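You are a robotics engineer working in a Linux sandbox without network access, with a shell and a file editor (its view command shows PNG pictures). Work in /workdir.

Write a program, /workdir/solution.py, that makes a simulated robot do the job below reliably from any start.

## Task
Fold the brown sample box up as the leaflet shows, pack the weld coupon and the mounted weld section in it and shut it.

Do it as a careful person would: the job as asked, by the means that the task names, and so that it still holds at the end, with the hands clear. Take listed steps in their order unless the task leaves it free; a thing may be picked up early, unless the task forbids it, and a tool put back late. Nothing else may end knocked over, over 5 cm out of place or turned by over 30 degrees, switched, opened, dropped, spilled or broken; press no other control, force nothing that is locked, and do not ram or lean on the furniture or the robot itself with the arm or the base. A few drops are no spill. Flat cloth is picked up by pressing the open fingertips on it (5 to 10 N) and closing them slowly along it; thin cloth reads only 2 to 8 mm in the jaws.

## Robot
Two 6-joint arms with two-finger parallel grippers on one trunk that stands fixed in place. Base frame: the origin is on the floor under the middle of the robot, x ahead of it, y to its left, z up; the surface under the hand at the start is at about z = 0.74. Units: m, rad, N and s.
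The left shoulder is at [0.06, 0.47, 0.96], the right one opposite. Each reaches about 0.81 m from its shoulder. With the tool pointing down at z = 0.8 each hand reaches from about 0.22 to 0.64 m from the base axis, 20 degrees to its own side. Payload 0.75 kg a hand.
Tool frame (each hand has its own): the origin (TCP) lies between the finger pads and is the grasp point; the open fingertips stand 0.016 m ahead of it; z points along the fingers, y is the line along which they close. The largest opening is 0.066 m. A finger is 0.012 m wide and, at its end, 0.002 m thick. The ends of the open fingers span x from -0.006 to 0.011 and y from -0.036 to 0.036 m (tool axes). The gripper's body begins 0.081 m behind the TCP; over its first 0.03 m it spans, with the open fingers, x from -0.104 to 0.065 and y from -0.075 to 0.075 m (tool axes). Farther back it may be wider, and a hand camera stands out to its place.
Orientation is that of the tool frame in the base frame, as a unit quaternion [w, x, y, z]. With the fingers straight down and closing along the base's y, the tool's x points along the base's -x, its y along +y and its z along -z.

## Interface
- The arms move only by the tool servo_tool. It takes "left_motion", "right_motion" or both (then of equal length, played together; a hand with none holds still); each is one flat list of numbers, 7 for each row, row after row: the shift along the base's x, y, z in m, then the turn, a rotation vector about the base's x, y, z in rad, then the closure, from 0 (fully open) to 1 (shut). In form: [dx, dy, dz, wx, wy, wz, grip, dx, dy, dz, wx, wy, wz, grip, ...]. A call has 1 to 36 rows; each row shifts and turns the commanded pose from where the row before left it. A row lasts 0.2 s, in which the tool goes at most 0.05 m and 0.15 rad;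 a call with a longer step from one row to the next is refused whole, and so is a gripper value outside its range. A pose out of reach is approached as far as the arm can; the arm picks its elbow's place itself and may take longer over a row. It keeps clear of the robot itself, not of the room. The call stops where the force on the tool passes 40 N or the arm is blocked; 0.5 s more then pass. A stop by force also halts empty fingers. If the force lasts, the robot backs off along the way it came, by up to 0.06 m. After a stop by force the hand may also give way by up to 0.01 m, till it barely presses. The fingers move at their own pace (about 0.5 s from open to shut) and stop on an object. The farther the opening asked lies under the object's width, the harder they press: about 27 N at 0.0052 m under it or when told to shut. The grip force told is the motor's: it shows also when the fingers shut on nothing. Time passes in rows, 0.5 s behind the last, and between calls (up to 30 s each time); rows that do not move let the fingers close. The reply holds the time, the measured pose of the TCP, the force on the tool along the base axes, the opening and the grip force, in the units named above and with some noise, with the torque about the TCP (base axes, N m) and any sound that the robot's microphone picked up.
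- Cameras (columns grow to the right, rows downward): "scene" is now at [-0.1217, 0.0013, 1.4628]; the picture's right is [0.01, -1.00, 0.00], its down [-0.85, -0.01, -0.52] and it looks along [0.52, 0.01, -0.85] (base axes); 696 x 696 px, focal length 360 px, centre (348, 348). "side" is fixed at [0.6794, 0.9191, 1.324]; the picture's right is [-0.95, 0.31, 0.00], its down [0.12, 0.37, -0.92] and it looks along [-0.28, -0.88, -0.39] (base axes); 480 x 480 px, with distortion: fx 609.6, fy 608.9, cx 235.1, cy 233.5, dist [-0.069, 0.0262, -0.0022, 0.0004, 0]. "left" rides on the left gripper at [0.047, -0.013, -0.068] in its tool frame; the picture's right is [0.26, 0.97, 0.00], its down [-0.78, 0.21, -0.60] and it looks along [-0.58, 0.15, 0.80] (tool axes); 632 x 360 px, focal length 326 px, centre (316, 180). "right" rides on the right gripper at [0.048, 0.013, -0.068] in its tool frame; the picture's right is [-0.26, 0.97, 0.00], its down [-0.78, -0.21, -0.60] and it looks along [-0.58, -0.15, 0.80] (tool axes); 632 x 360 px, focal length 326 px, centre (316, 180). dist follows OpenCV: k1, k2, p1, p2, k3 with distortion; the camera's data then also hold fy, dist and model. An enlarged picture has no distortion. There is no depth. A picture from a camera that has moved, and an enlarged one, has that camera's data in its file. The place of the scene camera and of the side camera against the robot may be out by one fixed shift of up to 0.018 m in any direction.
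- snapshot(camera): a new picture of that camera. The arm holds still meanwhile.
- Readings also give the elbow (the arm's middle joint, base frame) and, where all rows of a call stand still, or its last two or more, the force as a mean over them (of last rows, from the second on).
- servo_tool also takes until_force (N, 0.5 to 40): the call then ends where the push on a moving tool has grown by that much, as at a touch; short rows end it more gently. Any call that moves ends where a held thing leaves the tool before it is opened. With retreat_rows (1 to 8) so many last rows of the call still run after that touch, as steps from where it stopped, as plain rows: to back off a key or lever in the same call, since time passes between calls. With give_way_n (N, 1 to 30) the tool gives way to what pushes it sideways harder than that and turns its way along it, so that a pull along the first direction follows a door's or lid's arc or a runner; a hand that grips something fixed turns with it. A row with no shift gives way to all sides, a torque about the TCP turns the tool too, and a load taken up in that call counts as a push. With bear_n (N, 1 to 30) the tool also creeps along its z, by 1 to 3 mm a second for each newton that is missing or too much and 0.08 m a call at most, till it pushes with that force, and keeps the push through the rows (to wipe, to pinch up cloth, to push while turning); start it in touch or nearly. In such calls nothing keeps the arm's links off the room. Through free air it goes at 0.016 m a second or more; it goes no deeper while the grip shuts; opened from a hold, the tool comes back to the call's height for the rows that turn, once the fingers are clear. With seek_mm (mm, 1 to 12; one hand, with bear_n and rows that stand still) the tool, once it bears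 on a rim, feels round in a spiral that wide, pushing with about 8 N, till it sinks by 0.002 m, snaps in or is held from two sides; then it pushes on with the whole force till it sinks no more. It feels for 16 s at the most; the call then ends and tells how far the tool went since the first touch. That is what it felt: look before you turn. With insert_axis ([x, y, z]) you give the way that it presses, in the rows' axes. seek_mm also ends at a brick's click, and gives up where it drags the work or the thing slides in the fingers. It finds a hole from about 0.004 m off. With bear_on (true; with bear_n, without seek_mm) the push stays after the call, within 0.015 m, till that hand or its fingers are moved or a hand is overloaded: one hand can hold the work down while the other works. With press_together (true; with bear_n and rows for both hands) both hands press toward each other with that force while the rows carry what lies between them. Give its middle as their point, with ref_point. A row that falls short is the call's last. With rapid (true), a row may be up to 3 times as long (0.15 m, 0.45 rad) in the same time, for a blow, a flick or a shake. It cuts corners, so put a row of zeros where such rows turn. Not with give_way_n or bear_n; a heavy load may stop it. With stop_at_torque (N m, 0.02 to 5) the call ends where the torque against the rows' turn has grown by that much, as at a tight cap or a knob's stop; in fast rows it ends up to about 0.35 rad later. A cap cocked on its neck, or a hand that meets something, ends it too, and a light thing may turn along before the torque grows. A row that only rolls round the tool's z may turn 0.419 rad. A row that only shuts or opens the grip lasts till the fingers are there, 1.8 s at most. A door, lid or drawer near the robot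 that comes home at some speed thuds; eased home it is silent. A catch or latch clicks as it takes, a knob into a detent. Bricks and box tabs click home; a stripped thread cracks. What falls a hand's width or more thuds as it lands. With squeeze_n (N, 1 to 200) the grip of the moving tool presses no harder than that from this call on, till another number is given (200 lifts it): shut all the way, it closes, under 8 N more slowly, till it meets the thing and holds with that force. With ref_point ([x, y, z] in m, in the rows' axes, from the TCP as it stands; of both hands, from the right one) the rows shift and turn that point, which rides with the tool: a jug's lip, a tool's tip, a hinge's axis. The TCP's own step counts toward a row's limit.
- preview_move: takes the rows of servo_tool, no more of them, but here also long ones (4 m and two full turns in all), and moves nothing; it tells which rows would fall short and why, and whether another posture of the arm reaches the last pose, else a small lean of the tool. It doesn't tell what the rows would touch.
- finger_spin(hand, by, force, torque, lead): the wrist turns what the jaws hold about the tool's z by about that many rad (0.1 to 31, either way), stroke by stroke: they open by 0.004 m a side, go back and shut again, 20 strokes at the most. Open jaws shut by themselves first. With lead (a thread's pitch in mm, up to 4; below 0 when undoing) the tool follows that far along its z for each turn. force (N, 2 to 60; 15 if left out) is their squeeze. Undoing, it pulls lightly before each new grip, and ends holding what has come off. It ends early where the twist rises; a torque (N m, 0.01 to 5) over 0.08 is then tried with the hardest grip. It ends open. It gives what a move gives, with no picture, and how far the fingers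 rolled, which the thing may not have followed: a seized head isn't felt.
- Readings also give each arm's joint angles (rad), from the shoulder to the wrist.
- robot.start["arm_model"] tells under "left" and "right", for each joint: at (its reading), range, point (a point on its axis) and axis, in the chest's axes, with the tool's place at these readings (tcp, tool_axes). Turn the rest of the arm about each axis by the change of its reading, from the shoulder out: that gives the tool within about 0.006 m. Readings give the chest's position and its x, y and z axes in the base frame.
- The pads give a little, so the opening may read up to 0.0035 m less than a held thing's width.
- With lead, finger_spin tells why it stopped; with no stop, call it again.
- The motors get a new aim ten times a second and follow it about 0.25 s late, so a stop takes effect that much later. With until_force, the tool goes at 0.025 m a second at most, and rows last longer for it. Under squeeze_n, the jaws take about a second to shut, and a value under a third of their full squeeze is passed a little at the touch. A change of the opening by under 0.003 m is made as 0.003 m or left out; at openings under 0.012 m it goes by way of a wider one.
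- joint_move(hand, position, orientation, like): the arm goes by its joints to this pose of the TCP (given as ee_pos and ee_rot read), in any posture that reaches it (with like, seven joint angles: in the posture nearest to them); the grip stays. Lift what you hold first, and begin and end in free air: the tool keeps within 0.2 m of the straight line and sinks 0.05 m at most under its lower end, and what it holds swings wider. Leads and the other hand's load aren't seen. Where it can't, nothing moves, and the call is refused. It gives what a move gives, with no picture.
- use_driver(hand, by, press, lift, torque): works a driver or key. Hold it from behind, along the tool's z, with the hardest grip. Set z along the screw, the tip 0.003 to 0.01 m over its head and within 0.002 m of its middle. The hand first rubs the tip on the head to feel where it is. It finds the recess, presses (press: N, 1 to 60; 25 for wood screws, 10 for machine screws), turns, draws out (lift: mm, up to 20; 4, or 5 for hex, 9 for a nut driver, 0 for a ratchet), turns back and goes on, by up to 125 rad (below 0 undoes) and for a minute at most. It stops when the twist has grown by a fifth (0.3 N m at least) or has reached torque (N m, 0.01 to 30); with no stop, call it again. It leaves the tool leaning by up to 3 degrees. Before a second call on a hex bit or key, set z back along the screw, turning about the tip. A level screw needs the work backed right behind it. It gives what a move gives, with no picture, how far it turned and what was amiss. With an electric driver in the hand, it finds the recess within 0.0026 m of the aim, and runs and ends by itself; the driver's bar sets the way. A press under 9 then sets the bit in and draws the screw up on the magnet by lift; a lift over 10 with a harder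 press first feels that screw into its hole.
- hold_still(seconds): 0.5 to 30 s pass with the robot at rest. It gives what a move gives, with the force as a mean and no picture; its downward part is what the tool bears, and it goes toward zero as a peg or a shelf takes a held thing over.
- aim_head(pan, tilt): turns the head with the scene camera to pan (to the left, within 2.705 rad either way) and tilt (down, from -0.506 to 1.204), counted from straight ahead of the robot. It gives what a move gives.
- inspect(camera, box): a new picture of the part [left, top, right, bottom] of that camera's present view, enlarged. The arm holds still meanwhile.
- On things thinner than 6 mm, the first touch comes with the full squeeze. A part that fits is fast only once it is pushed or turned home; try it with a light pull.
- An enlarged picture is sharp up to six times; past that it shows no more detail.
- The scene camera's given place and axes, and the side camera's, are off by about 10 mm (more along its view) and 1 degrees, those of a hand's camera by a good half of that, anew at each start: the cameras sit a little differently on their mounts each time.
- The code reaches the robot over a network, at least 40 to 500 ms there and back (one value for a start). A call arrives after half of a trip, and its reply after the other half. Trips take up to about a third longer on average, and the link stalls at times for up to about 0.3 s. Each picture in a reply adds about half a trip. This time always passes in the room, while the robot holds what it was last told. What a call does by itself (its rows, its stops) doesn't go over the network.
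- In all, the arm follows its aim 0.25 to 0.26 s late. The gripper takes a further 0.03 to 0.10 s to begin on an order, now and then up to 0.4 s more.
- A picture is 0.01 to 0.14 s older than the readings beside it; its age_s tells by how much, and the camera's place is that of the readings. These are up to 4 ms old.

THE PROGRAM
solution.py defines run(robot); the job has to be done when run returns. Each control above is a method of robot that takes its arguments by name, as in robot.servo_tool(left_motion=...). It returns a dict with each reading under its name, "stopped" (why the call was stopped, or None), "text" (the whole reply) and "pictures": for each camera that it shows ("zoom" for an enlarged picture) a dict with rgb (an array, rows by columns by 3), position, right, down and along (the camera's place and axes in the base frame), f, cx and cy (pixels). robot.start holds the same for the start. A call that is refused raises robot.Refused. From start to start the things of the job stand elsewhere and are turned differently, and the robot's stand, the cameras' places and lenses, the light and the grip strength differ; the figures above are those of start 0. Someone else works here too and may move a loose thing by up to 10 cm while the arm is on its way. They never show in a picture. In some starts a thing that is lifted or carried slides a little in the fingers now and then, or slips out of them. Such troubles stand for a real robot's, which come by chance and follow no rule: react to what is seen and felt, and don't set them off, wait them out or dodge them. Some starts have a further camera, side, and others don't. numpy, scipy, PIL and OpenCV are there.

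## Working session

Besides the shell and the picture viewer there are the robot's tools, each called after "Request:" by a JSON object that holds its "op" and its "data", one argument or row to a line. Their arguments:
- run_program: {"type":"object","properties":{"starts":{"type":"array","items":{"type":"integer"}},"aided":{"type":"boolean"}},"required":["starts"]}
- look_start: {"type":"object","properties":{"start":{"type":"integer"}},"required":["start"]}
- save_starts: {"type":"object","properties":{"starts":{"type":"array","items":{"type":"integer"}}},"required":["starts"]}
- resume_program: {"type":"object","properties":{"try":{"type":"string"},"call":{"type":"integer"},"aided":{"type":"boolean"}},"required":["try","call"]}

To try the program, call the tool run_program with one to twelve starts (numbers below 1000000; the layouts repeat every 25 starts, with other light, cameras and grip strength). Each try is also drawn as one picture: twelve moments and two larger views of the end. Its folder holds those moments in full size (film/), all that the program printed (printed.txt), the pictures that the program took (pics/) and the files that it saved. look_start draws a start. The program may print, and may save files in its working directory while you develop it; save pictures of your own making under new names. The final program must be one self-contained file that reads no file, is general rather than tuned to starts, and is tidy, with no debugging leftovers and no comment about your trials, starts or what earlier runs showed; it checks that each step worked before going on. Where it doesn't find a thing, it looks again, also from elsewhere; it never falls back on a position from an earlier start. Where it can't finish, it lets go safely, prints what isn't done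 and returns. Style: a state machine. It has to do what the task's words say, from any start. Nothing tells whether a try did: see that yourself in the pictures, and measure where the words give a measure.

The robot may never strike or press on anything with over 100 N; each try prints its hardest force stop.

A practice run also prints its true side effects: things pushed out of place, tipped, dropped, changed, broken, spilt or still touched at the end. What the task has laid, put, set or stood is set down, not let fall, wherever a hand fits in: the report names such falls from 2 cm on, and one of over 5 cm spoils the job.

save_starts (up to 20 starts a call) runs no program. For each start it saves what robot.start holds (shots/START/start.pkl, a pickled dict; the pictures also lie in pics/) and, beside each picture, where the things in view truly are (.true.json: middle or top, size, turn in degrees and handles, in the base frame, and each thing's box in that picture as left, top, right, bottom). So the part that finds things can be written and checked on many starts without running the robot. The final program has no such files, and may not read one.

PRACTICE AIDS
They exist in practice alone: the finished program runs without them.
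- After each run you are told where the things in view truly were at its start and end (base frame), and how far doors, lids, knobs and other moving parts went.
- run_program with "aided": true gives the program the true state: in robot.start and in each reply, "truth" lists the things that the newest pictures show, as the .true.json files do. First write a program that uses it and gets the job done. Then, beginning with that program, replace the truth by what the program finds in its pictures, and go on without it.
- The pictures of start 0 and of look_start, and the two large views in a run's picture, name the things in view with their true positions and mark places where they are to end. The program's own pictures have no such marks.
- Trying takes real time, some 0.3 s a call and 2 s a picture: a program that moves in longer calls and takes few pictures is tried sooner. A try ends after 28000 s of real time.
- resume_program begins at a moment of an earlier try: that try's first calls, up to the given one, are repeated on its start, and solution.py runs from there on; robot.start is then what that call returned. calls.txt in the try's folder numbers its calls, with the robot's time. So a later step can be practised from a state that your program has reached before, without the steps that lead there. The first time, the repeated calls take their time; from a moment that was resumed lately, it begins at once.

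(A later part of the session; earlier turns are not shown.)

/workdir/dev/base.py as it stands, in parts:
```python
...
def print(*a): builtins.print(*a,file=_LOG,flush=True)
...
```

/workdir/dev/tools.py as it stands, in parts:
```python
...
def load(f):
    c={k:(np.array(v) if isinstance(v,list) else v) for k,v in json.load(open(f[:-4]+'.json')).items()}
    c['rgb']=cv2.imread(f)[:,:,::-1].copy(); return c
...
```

View /tmp/a.png

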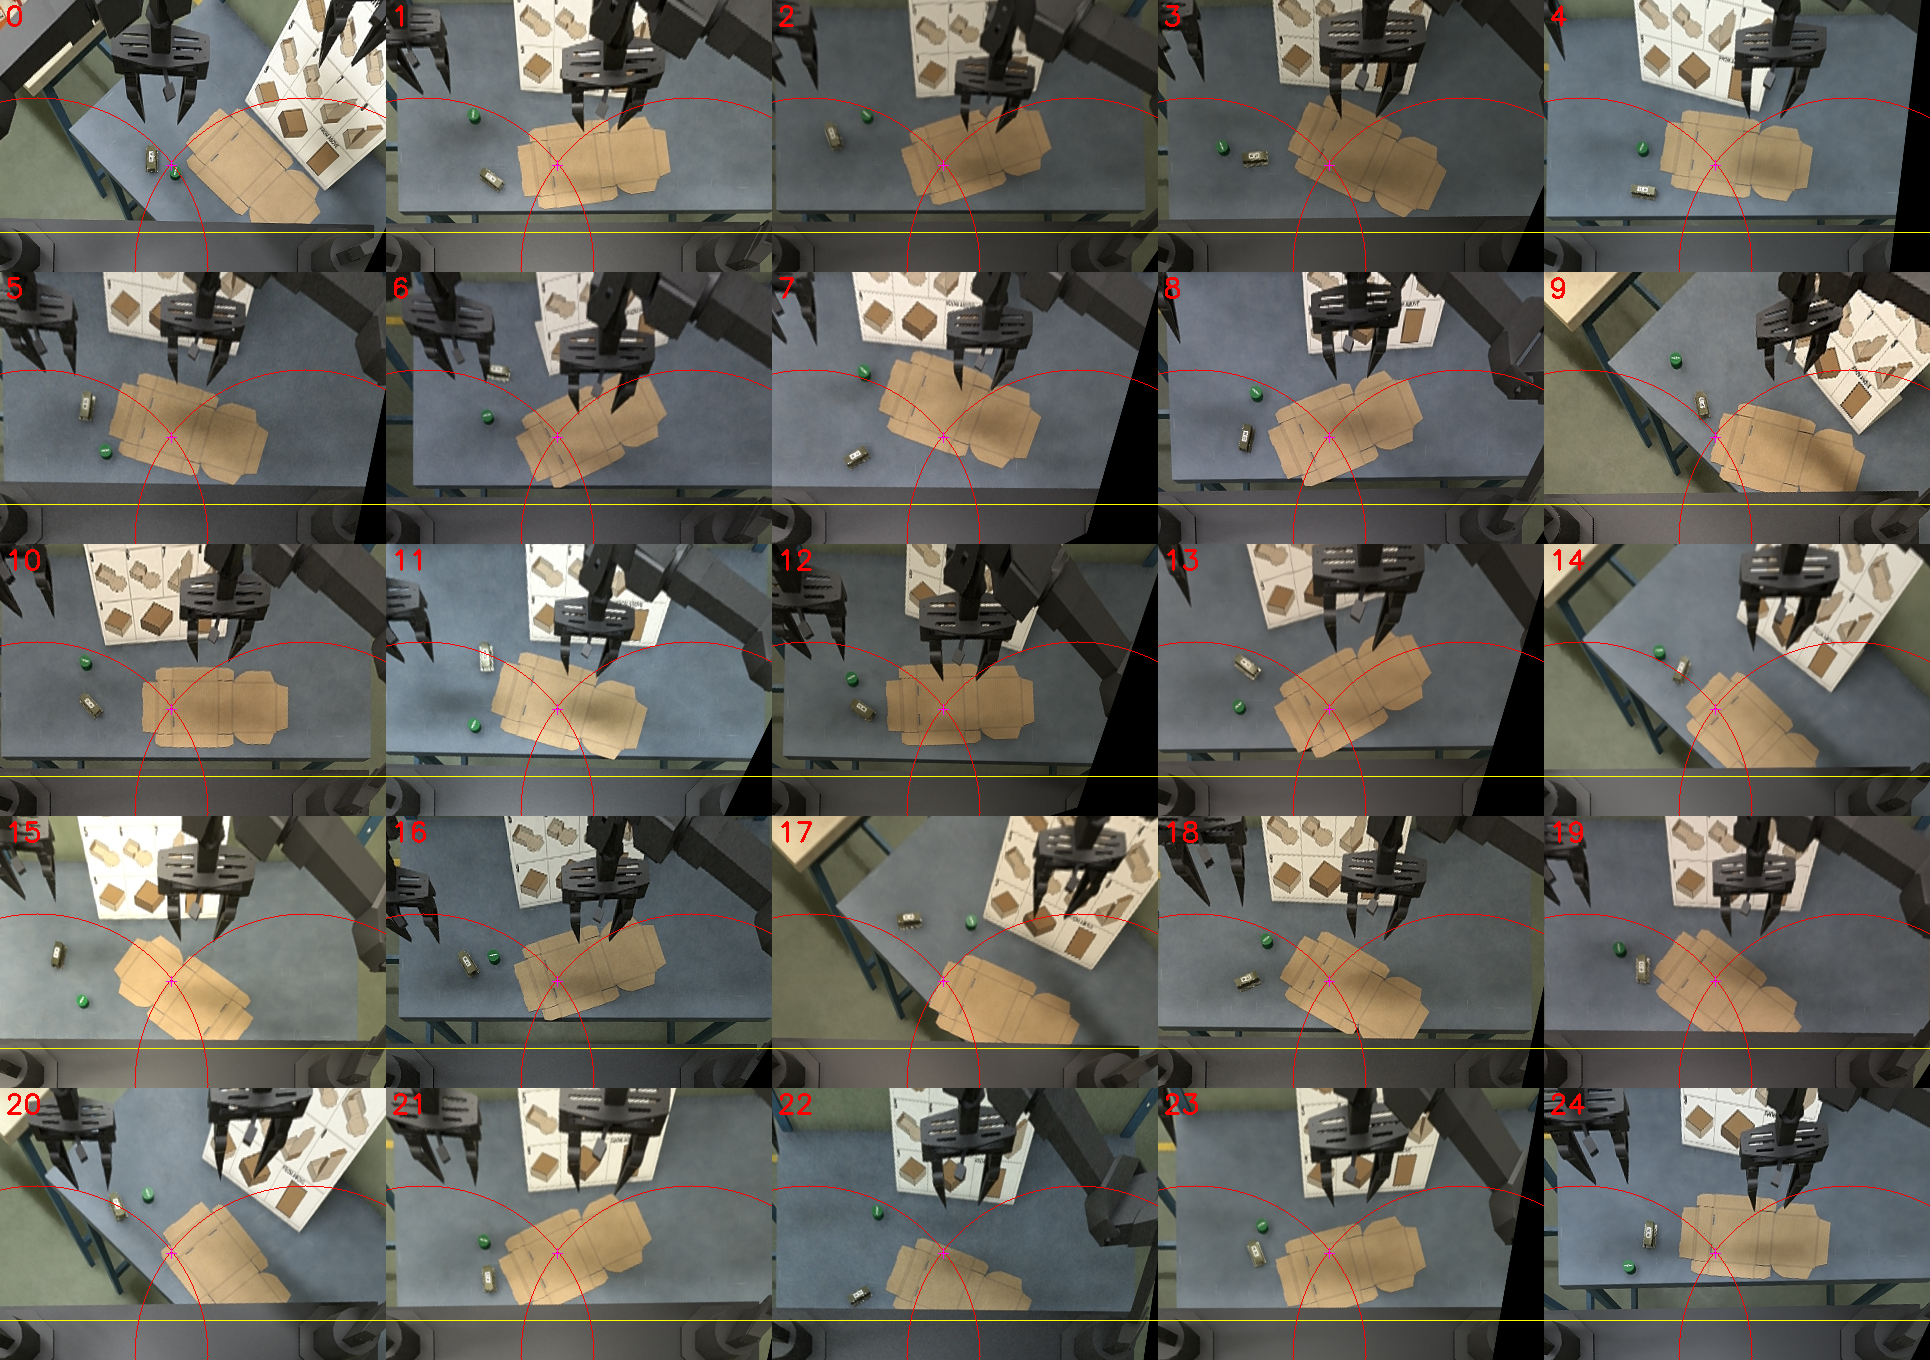

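```bash
cd /workdir; ls; ls dev; cat dev/kin.py; cat dev/base.py
```

```text
__pycache__
dev
pics
runs
shots
solution.py
start0
base.py
e1.py
e2.py
e3.py
e4.py
e5.py
e6.py
kin.py
last.sh
mk.sh
mont.py
tools.py
import numpy as np, pickle, json, cv2
from scipy.spatial.transform import Rotation as Rot

def unit(v):
    v=np.asarray(v,float); return v/np.linalg.norm(v)
def rot(v): return Rot.from_rotvec(np.asarray(v,float)).as_matrix()
def rotvec(R): return Rot.from_matrix(R).as_rotvec()
def q2R(q): return Rot.from_quat([q[1],q[2],q[3],q[0]]).as_matrix()
def R2q(R):
    q=Rot.from_matrix(R).as_quat(); return [float(q[3]),float(q[0]),float(q[1]),float(q[2])]
def Rz(a): c,s=np.cos(a),np.sin(a); return np.array([[c,-s,0],[s,c,0],[0,0,1.]])
def Ry(a): c,s=np.cos(a),np.sin(a); return np.array([[c,0,s],[0,1.,0],[-s,0,c]])
def Rx(a): c,s=np.cos(a),np.sin(a); return np.array([[1.,0,0],[0,c,-s],[0,s,c]])
def frame(z,y):
    z=unit(z); y=np.asarray(y,float); y=unit(y-z*(y@z)); return np.column_stack([np.cross(y,z),y,z])
SH={'left':np.array([0.06,0.47,0.96]),'right':np.array([0.06,-0.47,0.96])}
L1=np.hypot(0.06,0.3);L2=0.3;L3=0.1997;OFF=np.arctan2(0.06,0.3)
LIM=np.array([[-3.054,3.054],[-1.815,1.2217],[0.035,3.106],[-3.054,3.054],[-1.8326,2.199],[-3.054,3.054]])
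def six(hand,q7):
    s=-1 if hand=='left' else 1
    return np.array([s*q7[0],q7[1],q7[3],s*q7[4],q7[5],s*q7[6]])
def fk(hand,q):
    A=Rz(q[0]); e=SH[hand]+A@Ry(q[1]+OFF)@[0,0,L1]
    B=A@Ry(q[1]+q[2]); w=e+B@[0,0,L2]
    R=B@Rz(q[3])@Ry(q[4])@Rz(q[5])
    return w+R[:,2]*L3,R,e,w
def ik(hand,p,R):
    w=p-R[:,2]*L3-SH[hand]; d=np.linalg.norm(w)
    q0=np.arctan2(w[1],w[0]); c=(d*d-L1*L1-L2*L2)/(2*L1*L2)
    if c>1: return None
    el=np.arccos(c); a=np.arctan2(np.hypot(w[0],w[1]),w[2])-np.arctan2(L2*np.sin(el),L1+L2*c)
    q1=a-OFF; q2=el+OFF
    M=(Rz(q0)@Ry(q1+q2)).T@R
    q4=np.arccos(np.clip(M[2,2],-1,1)); q3=np.arctan2(M[1,2],M[0,2]); q5=np.arctan2(M[2,1],-M[2,0])
    return np.array([q0,q1,q2,q3,q4,q5])
def ik_near(hand,p,R,ref):
    q=ik(hand,p,R)
    if q is None: return None
    c=[q,q*[1,1,1,1,-1,1]+[0,0,0,np.pi,0,np.pi]]
    c=[(x+np.pi)%(2*np.pi)-np.pi for x in c]
    return min(c,key=lambda x:np.abs(x-ref)[3:].sum())
def axes(hand,q):
    A=Rz(q[0]); e=SH[hand]+A@Ry(q[1]+OFF)@[0,0,L1]
    B=A@Ry(q[1]+q[2]); w=e+B@[0,0,L2]; C=B@Rz(q[3]); D=C@Ry(q[4])
    return np.array([A[:,2],A[:,1],A[:,1],B[:,2],C[:,1],D[:,2]]),np.array([SH[hand],SH[hand],e,w,w,w])
def jac(hand,q,P):
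    a,o=axes(hand,q); return np.vstack([np.cross(a,P-o).T,a.T])
import builtins
_LOG=open('out.txt','w')
def print(*a): builtins.print(*a,file=_LOG,flush=True)
np.set_printoptions(precision=3,suppress=True,linewidth=200)
UP=np.array([0,0,1.])
BAND=np.array([0.002,0.012,0.0045,0.004,0.007,0.003])
STIFF=np.array([65,250,200,60,100,8.])
TIP=0.016
class Arm:
    def __init__(s,hand,r):
        s.hand=hand; s.read(r); s.cp,s.cR=s.p.copy(),s.R.copy(); s.grip=float(np.clip(round(1-s.width/0.066,1),0,1))
        s.sign=np.zeros(6); s.bias=np.zeros(6); s.gp,s.gR,s.gF=s.p.copy(),s.R.copy(),np.zeros(3); s.pt=np.array([0,0,TIP])
    def read(s,r):
        h=s.hand; s.p=np.array(r[h+'_ee_pos']); s.R=q2R(r[h+'_ee_rot']); s.q=six(h,r[h+'_joint angles']); s.F=np.array(r[h+'_force']); s.width=r[h+'_gripper_width']
    def tip(s): return s.p+s.R@s.pt
    def rows(s,way,step,turn):
        P,R,F,g,q=s.gp+s.gR@s.pt,s.gR,s.gF,s.grip,s.q; out=[]
        for w in way:
            P2=np.asarray(w.get('p',P),float); R2=w.get('R',R); g2=w.get('g',g); F2=np.asarray(w.get('F',F),float)
            v=rotvec(R2@R.T); n=int(max(w.get('n',1),np.ceil(np.linalg.norm(P2-P)/w.get('step',step)-1e-6),np.ceil(np.linalg.norm(v)/turn-1e-6)))
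            for i in range(1,n+1):
                a=i/n; Ri=rot(v*a)@R; Pi=P+(P2-P)*a; pi=Pi-Ri@s.pt; qi=ik_near(s.hand,pi,Ri,q)
                if qi is None: qi=q; print('  !! out of reach',s.hand,pi)
                s.sign=np.clip(s.sign+(qi-q)/0.003,-1,1); q=qi
                J=jac(s.hand,q,pi); t=s.bias+J@(BAND*s.sign+jac(s.hand,q,Pi)[:3].T@(F+(F2-F)*a)/STIFF)
                cp,cR=pi+t[:3],rot(t[3:])@Ri
                d,dv=cp-s.cp,rotvec(cR@s.cR.T); k=int(max(1,np.ceil(np.linalg.norm(d)/0.0495),np.ceil(np.linalg.norm(dv)/0.149)))
                out+=[list(d/k)+list(dv/k)+[g+(g2-g)*a]]*k; s.cp,s.cR=cp,cR
            P,R,F,g=P2,R2,F2,g2
        s.gp,s.gR,s.gF,s.grip=P-R@s.pt,R,F,g
        return out
    def err(s): return s.tip()-s.gp-s.gR@s.pt
    def learn(s,gain=0.9,mask=np.eye(3)):
        w=rotvec(s.gR@s.R.T)*gain; s.bias+=np.r_[-mask@s.err()*gain-np.cross(w,s.R@s.pt),w]
class Bot:
    def __init__(s,robot):
        s.robot=robot; s.r=robot.start; s.log=[]; s.arm={h:Arm(h,s.r) for h in SH}; s.L,s.Rt=s.arm['left'],s.arm['right']
        s.note('start',s.r); s.where=lambda P:np.round(P*1000,1); s.lastT=None
    def note(s,tag,r,**k):
        d={a:b for a,b in r.items() if a not in('pictures',)}
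        d['pics']={c:{a:b for a,b in p.items() if a!='rgb'} for c,p in r.get('pictures',{}).items()}
        d['tag']=tag; d['arm']={h:dict(vars(a)) for h,a in s.arm.items()}; d.update(k); s.log.append(pickle.dumps(d))
        with open('log.pkl','ab') as f: f.write(s.log[-1])
    def go(s,left=None,right=None,step=0.04,turn=0.12,tag='',**k):
        rows={h:s.arm[h].rows(w,step,turn) for h,w in(('left',left),('right',right)) if w}
        n=max(len(r) for r in rows.values())+1
        for h,r in rows.items(): r+= [[0]*6+[r[-1][6]]]*(n-len(r))
        for a in range(0,n,36):
            s.r=s.robot.servo_tool(**{h+'_motion':[float(x) for row in r[a:a+36] for x in row] for h,r in rows.items()},**k)
            for A in s.arm.values(): A.read(s.r)
            s.note(tag,s.r)
            extra=[l for l in s.r['text'].split('\n') if not l.startswith(('left_','right_','left joints','right joints','chest','head','time_s','stops so far'))]
            if s.r['stopped']:
                for h in rows:
                    A=s.arm[h]; A.cp,A.cR=A.p.copy(),A.R.copy(); A.gp,A.gR,A.gF=A.p.copy(),A.R.copy(),np.zeros(3)
            print(len(s.log)-1,tag,' | '.join(f"{h[0]} {s.where(s.arm[h].tip())} e{np.round(s.arm[h].err()*1000,1)} r{np.degrees(np.linalg.norm(rotvec(s.arm[h].R@s.arm[h].gR.T))):.1f} F{np.round(s.arm[h].F).astype(int)}" for h in rows).replace('  ',' '),s.state(),extra or '')
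            if s.r['stopped']: break
        return s.r
    def state(s):
        T,a=truth(s.r); b=T.get('brown sample box')
        if not b: return ''
        d={k:v for k,v in a.items()}; d['box']=(*np.round(np.array(b['centre'])*1000).astype(int).tolist(),b['yaw'],b['tilt'])
        old=s.lastT or {}; out={k:v for k,v in d.items() if (v!=old.get(k) if k=='box' else abs(v-old.get(k,0))>0.5)}
        s.lastT={**old,**out}
        return ' '.join(f'{k}={v}' for k,v in out.items())
    def settle(s,hands,tol=0.001,n=3,**k):
        for i in range(n):
            bad=[h for h in hands if np.linalg.norm(s.arm[h].err())>tol]
            if not bad: break
            for h in bad: s.arm[h].learn()
            s.go(**{h:[{}] for h in bad},tag='settle')
    def snap(s,c,tag=''):
        r=s.robot.snapshot(camera=c); s.note('snap '+tag,r); s.last=r; return r['pictures'][c]
    def zoom(s,c,box,tag=''):
        r=s.robot.inspect(camera=c,box=[int(b) for b in box]); s.note('zoom '+tag,r); s.last=r; return r['pictures']['zoom']
    def head(s,pan,tilt):
        s.r=s.robot.aim_head(pan=float(pan),tilt=float(tilt)); s.note('head',s.r); return s.r
def proj(c,P):
    d=np.asarray(P,float)-c['position']; z=d@c['along']
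    return np.stack([c['cx']+c['f']*(d@c['right'])/z,c['cy']+c.get('fy',c['f'])*(d@c['down'])/z],-1)
def zoom_at(b,cam,c,P,size,tag=''):
    u=proj(c,P); h=size/2*c['f']/((np.asarray(P)-c['position'])@c['along']); H,W=c['rgb'].shape[:2]
    u=np.clip(u,[h,h],[W-h,H-h])
    return b.zoom(cam,[u[0]-h,u[1]-h,u[0]+h,u[1]+h],tag)
SHORT={'right side':'Rs','left side':'Ls','right front ear':'Rfe','left front ear':'Lfe','right back ear':'Rbe','left back ear':'Lbe','front wall':'fw','wall top':'wt','inner wall':'iw','back wall':'bw','lid':'lid','right lid wing':'Rw','left lid wing':'Lw','lid flap':'fl'}
def truth(r):
    T={t['name']:t for t in r.get('truth',[])}
    a={SHORT[n[17:]]:t['now'] for n,t in T.items() if 'now' in t and n[17:] in SHORT}
    return T,a
def boxframe(r):
    T,a=truth(r); b=T['brown sample box']; R=Rz(np.radians(b['yaw'])); c=np.array(b['centre']); c[2]=0.74
    return (lambda x,y,z=0: c+R@np.array([x,y,z])/1000),R
def best_roll(hand,P,R,ref=None):
    c=[R,R@Rz(np.pi)]
    def cost(R):
        q=ik(hand,P-R[:,2]*TIP,R)
        return 9 if q is None else abs((q[3]+q[5]+np.pi)%(2*np.pi)-np.pi)
    return min(c,key=cost)
rad=np.radians
def compliance(A):
    J=jac(A.hand,A.q,A.tip())[:3]; return J@np.diag(1/STIFF)@J.T
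def touch(b,A,P,hi=0.012):
    h=A.hand; P=np.array(P,float); z=P[2]+hi
    for i in range(14):
        z0=A.tip()[2]; z-=0.003; b.go(**{h:[dict(p=[P[0],P[1],z])]},tag='touch')
        if i and z0-A.tip()[2]<0.001 and A.err()[2]>0.003: break
    return A.tip()
def slide(b,A,n,lat,push=5,tries=8):
    h=A.hand; t=np.cross(UP,n); z0=A.tip()[2]; still=0
    for i in range(tries):
        P=A.tip(); C=compliance(A); f=push*min(1,0.4+0.3*i)
        fz=min(-1.0,(-0.0015-(C@n)[2]*f)/C[2,2])
        G=P+0.002*n+t*((lat-P)@t)*0.5; G[2]=z0
        b.go(**{h:[dict(p=G,F=f*n+fz*UP,n=2)]},tag='slide')
        if i>=2 and (A.tip()-P)@n<0.0007: break
    return A.tip()
```

```bash
cd /workdir; cat dev/e6.py; cat dev/tools.py; cat dev/mont.py; cat dev/last.sh; ls start0 start0/pics; ls shots/10 shots/10/*
```

```text
def run(robot):
    b=Bot(robot); B,RB=boxframe(b.r); L,Rt=b.L,b.Rt
    b.where=lambda P: np.round(RB.T@(P-B(0,0,0))*1000,1)
    Rr=frame(-UP+0.8*RB[:,1]*-1,RB[:,0]); Rr=best_roll('right',B(0,0,0),Rr)
    n=RB[:,1]; rho=rad(45)
    y=n*np.cos(rho)+UP*np.sin(rho); z=(-UP*np.cos(rho)+n*np.sin(rho))
    Rl=best_roll('left',B(112,-140,0),frame(z,y))
    L.pt=np.array([0.002,-0.033*np.sign(Rl[:,1]@y),TIP])
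    b.go(right=[dict(p=B(50,35,50),R=Rr,g=1)],left=[dict(p=B(112,-148,50),R=Rl,g=0)])
    b.go(right=[dict(p=B(50,35,15))],left=[dict(p=B(112,-148,12))]); b.settle(SH)
    sc=b.snap('scene');sd=b.snap('side');b.snap('scene')
    def pic(): zoom_at(b,'scene',sc,B(100,-70,10),0.25); b.snap('scene')
    b.go(right=[dict(p=B(50,35,7)),dict(F=-10*UP,n=3)],step=0.005)
    P=touch(b,L,B(112,-146,0)); z0=b.where(P)[2]
    slide(b,L,n,P,push=4)
    P=L.tip(); H=P+n*0.059
    def arc(a,f=4,ft=1):
        r=-n*np.cos(rad(a))+UP*np.sin(rad(a)); t=n*np.sin(rad(a))+UP*np.cos(rad(a))
        return dict(p=H+r*0.059,F=-r*f+t*ft)
    b.go(left=[arc(0,4,0),arc(2),arc(5)],tag='lift')
    for a in (10,20,30,40):
        b.go(left=[arc(a-3),arc(a)],tag=f'a{a}')
    pic()
    b.go(left=[dict(p=B(112,-140,38),F=0*UP)],step=0.01,tag='off')
    b.go(left=[dict(p=B(120,-150,20)),dict(p=B(120,-150,z0+2))],step=0.01,tag='down'); b.settle(['left'])
    b.go(left=[dict(p=B(120,-100,z0+3))],step=0.01,tag='under')
    def ear(a,r=35): return dict(p=B(115,-78-r*np.cos(rad(a))-3*np.sin(rad(a)),1.5+r*np.sin(rad(a))-3*np.cos(rad(a))+2))
    def off(): b.go(left=[dict(p=B(115,-120,40))],step=0.02,tag='   off'); b.go(left=[dict(p=B(115,-125,20))],tag='')
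    def fold(a,hold=0):
        b.go(left=[ear(x) for x in list(range(30,a,20))+[a]],tag=f'fold {a}')
        if hold: b.go(left=[dict(n=hold)],tag='hold')
        b.go(left=[ear(x) for x in range(a,20,-20)],tag='   off')
    fold(70);fold(70);fold(70,35);fold(100);fold(100);fold(130);fold(130);fold(150);fold(150,35)
    b.go(left=[dict(n=35)],tag='wait')
    fold(170);pic()
    b.go(left=[ear(x) for x in range(30,180,20)]+[dict(F=-8*UP,n=3)],tag=f'fold press'); pic()
    b.go(left=[dict(F=0*UP)]+[ear(x) for x in range(170,20,-20)],tag='   off')
    for i in range(4): b.go(left=[dict(n=35)],tag='wait')
    b.go(left=[dict(p=B(124,-100,z0+3)),dict(p=B(124,-80,z0+1))],step=0.01,tag='root'); b.settle(['left'],n=1)
    for k in range(1,6):
        b.go(left=[dict(p=B(124,-80+k*2,z0+1+k),F=UP*k*1.5+n*3,n=2)],tag=f'side {k}')
    pic()
from kin import *
import glob
def load(f):
    c={k:(np.array(v) if isinstance(v,list) else v) for k,v in json.load(open(f[:-4]+'.json')).items()}
    c['rgb']=cv2.imread(f)[:,:,::-1].copy(); return c
def proj(c,P):
    d=np.asarray(P,float)-c['position']; z=d@c['along']
    return np.stack([c['cx']+c['f']*(d@c['right'])/z,c['cy']+c.get('fy',c['f'])*(d@c['down'])/z],-1)
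def readlog(run):
    out=[]
    with open(f'{run}/log.pkl','rb') as f:
        while True:
            try: out.append(pickle.load(f))
            except EOFError: return out
import sys,cv2,numpy as np
def mont(files,cols,size=None,out='/tmp/a.png',label=True):
    I=[cv2.imread(f) if isinstance(f,str) else f for f in files]
    if size: I=[cv2.resize(i,(size,int(i.shape[0]*size/i.shape[1])),interpolation=cv2.INTER_AREA) for i in I]
    H=max(i.shape[0] for i in I);W=max(i.shape[1] for i in I)
    rows=(len(I)+cols-1)//cols; M=np.zeros((H*rows,W*cols,3),np.uint8)
    for k,i in enumerate(I):
        i=i.copy()
        if label and isinstance(files[k],str): cv2.putText(i,files[k].split('/')[-1][:-4],(4,16),0,0.5,(0,255,255),1)
        M[k//cols*H:k//cols*H+i.shape[0],k%cols*W:k%cols*W+i.shape[1]]=i
    cv2.imwrite(out,M)
if __name__=='__main__': mont(sys.argv[3:],int(sys.argv[1]),int(sys.argv[2]))
#!/bin/bash
cd /workdir; R=$(ls -d runs/* | tail -1); echo $R $(date +%T); cut -c1-${2:-220} $R/out.txt | tr -s ' ' | tail -n ${1:-100}; tail -5 $R/printed.txt | cut -c1-300
start0:
pics

start0/pics:
000_left.json
000_left.png
000_right.json
000_right.png
000_scene.json
000_scene.png
000_side.json
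000_side.png
shots/10/start.pkl

shots/10:
pics
start.pkl

shots/10/pics:
000_left.json
000_left.png
000_left.true.json
000_right.json
000_right.png
000_right.true.json
000_scene.json
000_scene.png
000_scene.true.json
000_side.json
000_side.png
000_side.true.json
```

View /workdir/start0/pics/000_scene.png

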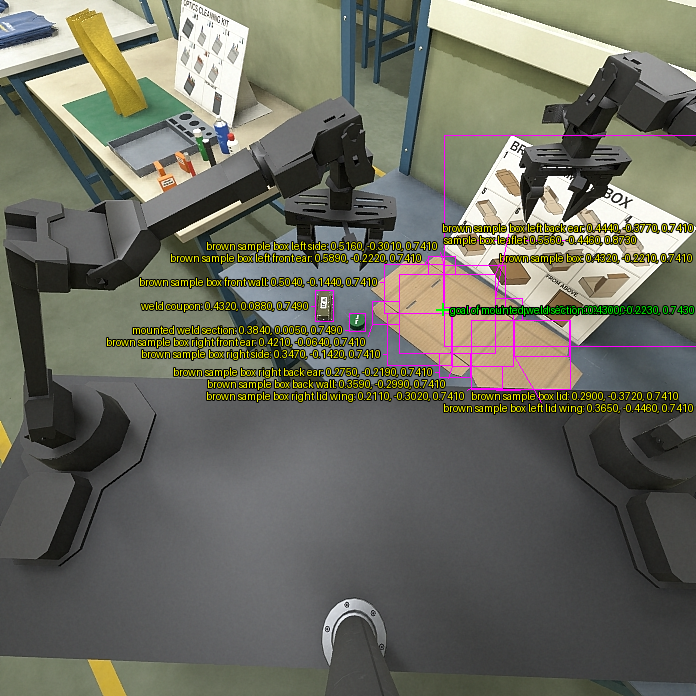

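```bash
cd /workdir; python3 -c "
import json
d=json.load(open('shots/10/pics/000_scene.true.json'))
for t in (d if isinstance(d,list) else d.get('things',d)): print(t)
" | cut -c1-400; ls runs; ls runs/013*/ runs/013*/pics
```

```text
{'name': 'brown sample box', 'centre': [0.433, -0.084, 0.741], 'size': [0.183, 0.163, 0.003], 'yaw': 180.0, 'tilt': 0, 'foot_top_z': [0.74, 0.743], 'box': [369, 342, 422, 392]}
{'name': 'weld coupon', 'centre': [0.434, 0.28, 0.749], 'size': [0.08, 0.042, 0.019], 'yaw': 43.0, 'tilt': 0, 'foot_top_z': [0.74, 0.759], 'box': [278, 342, 300, 365]}
{'name': 'brown sample box inside', 'top': [0.433, -0.085, 0.743], 'size': [0.156, 0.126], 'yaw': 180.0}
{'name': 'mounted weld section', 'centre': [0.581, 0.296, 0.749], 'size': [0.04, 0.04, 0.019], 'yaw': -99.0, 'tilt': 0, 'foot_top_z': [0.74, 0.759], 'box': [288, 316, 300, 327]}
{'name': 'brown sample box right side', 'centre': [0.317, -0.084, 0.741], 'moves': 'turns', 'axis': [0.0, 1.0, 0.0], 'pivot': [0.342, -0.084, 0.741], 'now': 0.0, 'shut_open': [90.0, 0.0], 'box': [369, 386, 422, 406]}
{'name': 'brown sample box right back ear', 'centre': [0.318, -0.189, 0.741], 'handles': [[0.322, -0.209, 0.741]], 'moves': 'turns', 'axis': [-1.0, 0.0, 0.0], 'pivot': [0.317, -0.162, 0.741], 'now': 0.0, 'shut_open': [90.0, 0.0], 'box': [421, 393, 441, 407]}
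{'name': 'brown sample box right front ear', 'centre': [0.318, 0.024, 0.741], 'handles': [[0.322, 0.047, 0.741]], 'moves': 'turns', 'axis': [1.0, 0.0, 0.0], 'pivot': [0.317, -0.005, 0.741], 'now': -0.0, 'shut_open': [90.0, 0.0], 'box': [350, 385, 370, 400]}
{'name': 'brown sample box back wall', 'centre': [0.433, -0.19, 0.741], 'moves': 'turns', 'axis': [-1.0, 0.0, 0.0], 'pivot': [0.433, -0.165, 0.741], 'now': -0.0, 'shut_open': [90.0, 0.0], 'box': [420, 346, 439, 394]}
{'name': 'brown sample box front wall', 'centre': [0.433, 0.022, 0.741], 'moves': 'turns', 'axis': [1.0, 0.0, 0.0], 'pivot': [0.433, -0.002, 0.741], 'now': -0.0, 'shut_open': [90.0, 0.0], 'box': [353, 340, 373, 387]}
{'name': 'brown sample box wall top', 'centre': [0.433, 0.049, 0.741], 'moves': 'turns', 'axis': [1.0, 0.0, 0.0], 'pivot': [0.433, 0.046, 0.741], 'now': -0.0, 'shut_open': [90.0, 0.0], 'box': [352, 341, 359, 384]}
{'name': 'brown sample box inner wall', 'centre': [0.433, 0.076, 0.741], 'handles': [[0.433, 0.092, 0.741]], 'moves': 'turns', 'axis': [1.0, 0.0, 0.0], 'pivot': [0.433, 0.053, 0.741], 'now': 0.0, 'shut_open': [90.0, 0.0], 'box': [337, 340, 358, 384]}
{'name': 'brown sample box right lid wing', 'centre': [0.328, -0.293, 0.741], 'handles': [[0.314, -0.304, 0.741]], 'moves': 'turns', 'axis': [0.0, 1.0, 0.0], 'pivot': [0.346, -0.29, 0.741], 'now': 0.0, 'shut_open': [90.0, 0.0], 'box': [440, 392, 488, 409]}
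{'name': 'brown sample box left side', 'centre': [0.549, -0.084, 0.741], 'moves': 'turns', 'axis': [0.0, -1.0, 0.0], 'pivot': [0.525, -0.084, 0.741], 'now': 0.0, 'shut_open': [90.0, 0.0], 'box': [374, 332, 419, 346]}
{'name': 'brown sample box lid', 'centre': [0.433, -0.29, 0.741], 'moves': 'turns', 'axis': [-1.0, 0.0, 0.0], 'pivot': [0.433, -0.213, 0.741], 'now': 0.0, 'shut_open': [90.0, 0.0], 'box': [434, 348, 490, 398]}
{'name': 'brown sample box left back ear', 'centre': [0.549, -0.189, 0.741], 'handles': [[0.539, -0.209, 0.741]], 'moves': 'turns', 'axis': [-1.0, 0.0, 0.0], 'pivot': [0.549, -0.162, 0.741], 'now': 0.0, 'shut_open': [90.0, 0.0], 'box': [419, 336, 435, 347]}
{'name': 'brown sample box left front ear', 'centre': [0.549, 0.024, 0.741], 'handles': [[0.539, 0.046, 0.741]], 'moves': 'turns', 'axis': [1.0, 0.0, 0.0], 'pivot': [0.549, -0.006, 0.741], 'now': -0.0, 'shut_open': [90.0, 0.0], 'box': [357, 331, 375, 341]}
003_start16
004_start16
005_start10
006_start10
007_start10
008_start10
009_start10
010_start10
011_start10
012_start10
013_start10
runs/013_start10/:
calls.txt
film
film.png
log.pkl
out.txt
pics
printed.txt
solution.py

runs/013_start10/pics:
000_left.json
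000_left.png
000_right.json
000_right.png
000_scene.json
000_scene.png
000_side.json
000_side.png
007_scene.json
007_scene.png
008_side.json
008_side.png
009_scene.json
009_scene.png
028_zoom.json
028_zoom.png
029_scene.json
029_scene.png
068_zoom.json
068_zoom.png
070_scene.json
070_scene.png
072_zoom.json
072_zoom.png
073_scene.json
073_scene.png
091_zoom.json
091_zoom.png
092_scene.json
092_scene.png
```

```bash
cd /workdir; ls runs/003*/pics runs/004*/pics pics | head -80
```

```text
pics:

runs/003_start16/pics:
000_left.json
000_left.png
000_right.json
000_right.png
000_scene.json
000_scene.png
000_side.json
000_side.png
002_scene.json
002_scene.png
003_zoom.json
003_zoom.png
004_zoom.json
004_zoom.png
005_zoom.json
005_zoom.png
006_zoom.json
006_zoom.png
007_zoom.json
007_zoom.png
008_zoom.json
008_zoom.png

runs/004_start16/pics:
000_left.json
000_left.png
000_right.json
000_right.png
000_scene.json
000_scene.png
000_side.json
000_side.png
005_scene.json
005_scene.png
006_zoom.json
006_zoom.png
007_zoom.json
007_zoom.png
008_zoom.json
008_zoom.png
009_zoom.json
009_zoom.png
010_zoom.json
010_zoom.png
011_zoom.json
011_zoom.png
014_zoom.json
014_zoom.png
015_right.json
015_right.png
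017_zoom.json
017_zoom.png
018_right.json
018_right.png
021_zoom.json
021_zoom.png
023_zoom.json
023_zoom.png
025_zoom.json
025_zoom.png
028_zoom.json
028_zoom.png
```

View /workdir/runs/013_start10/film.png

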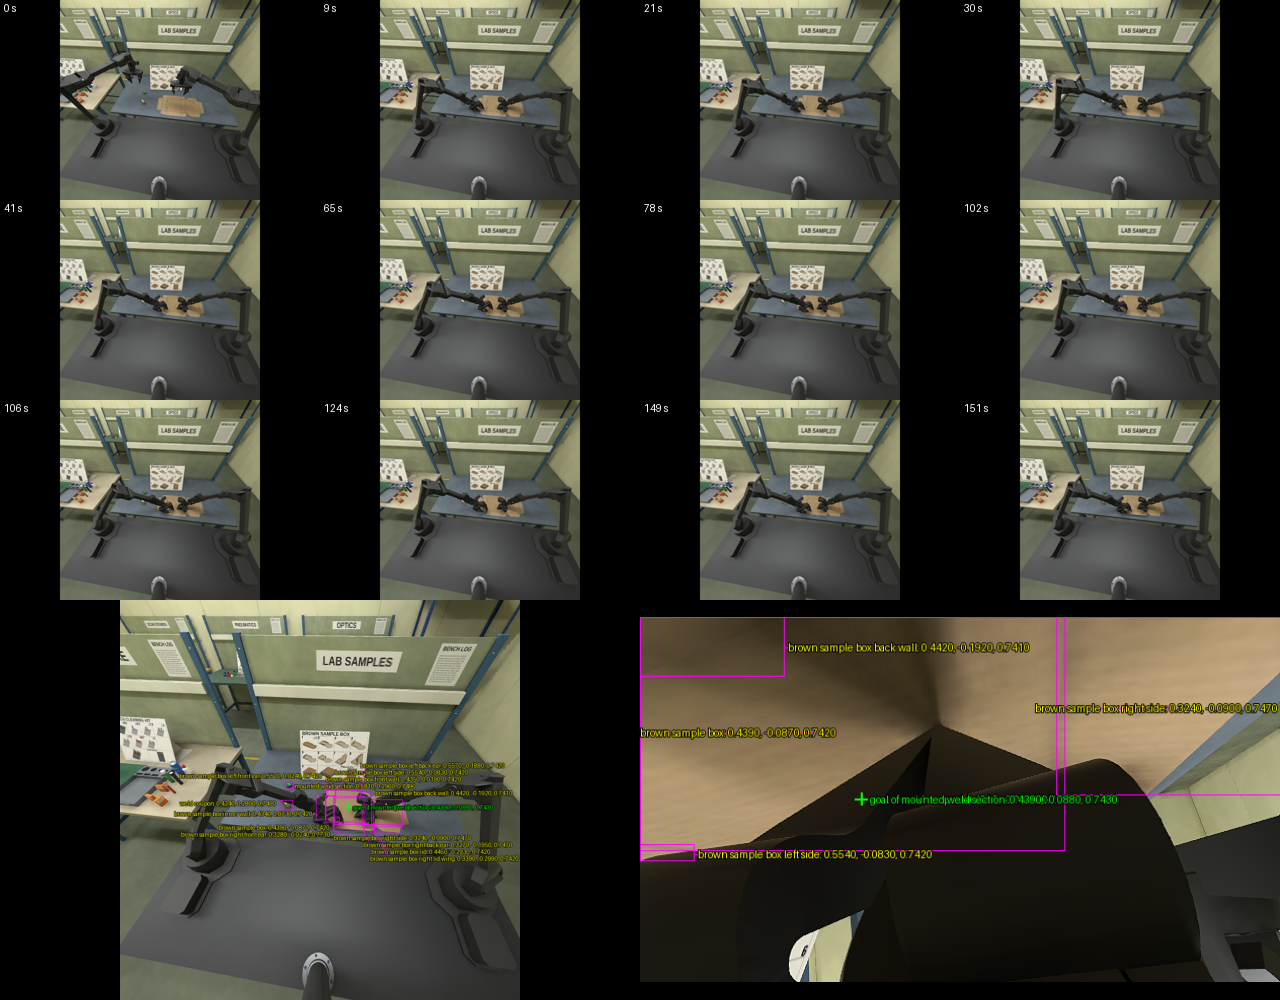

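```bash
cd /workdir; python3 dev/mont.py 3 600 runs/003_start16/pics/00[3-8]_zoom.png
```

```text
(no output)
```

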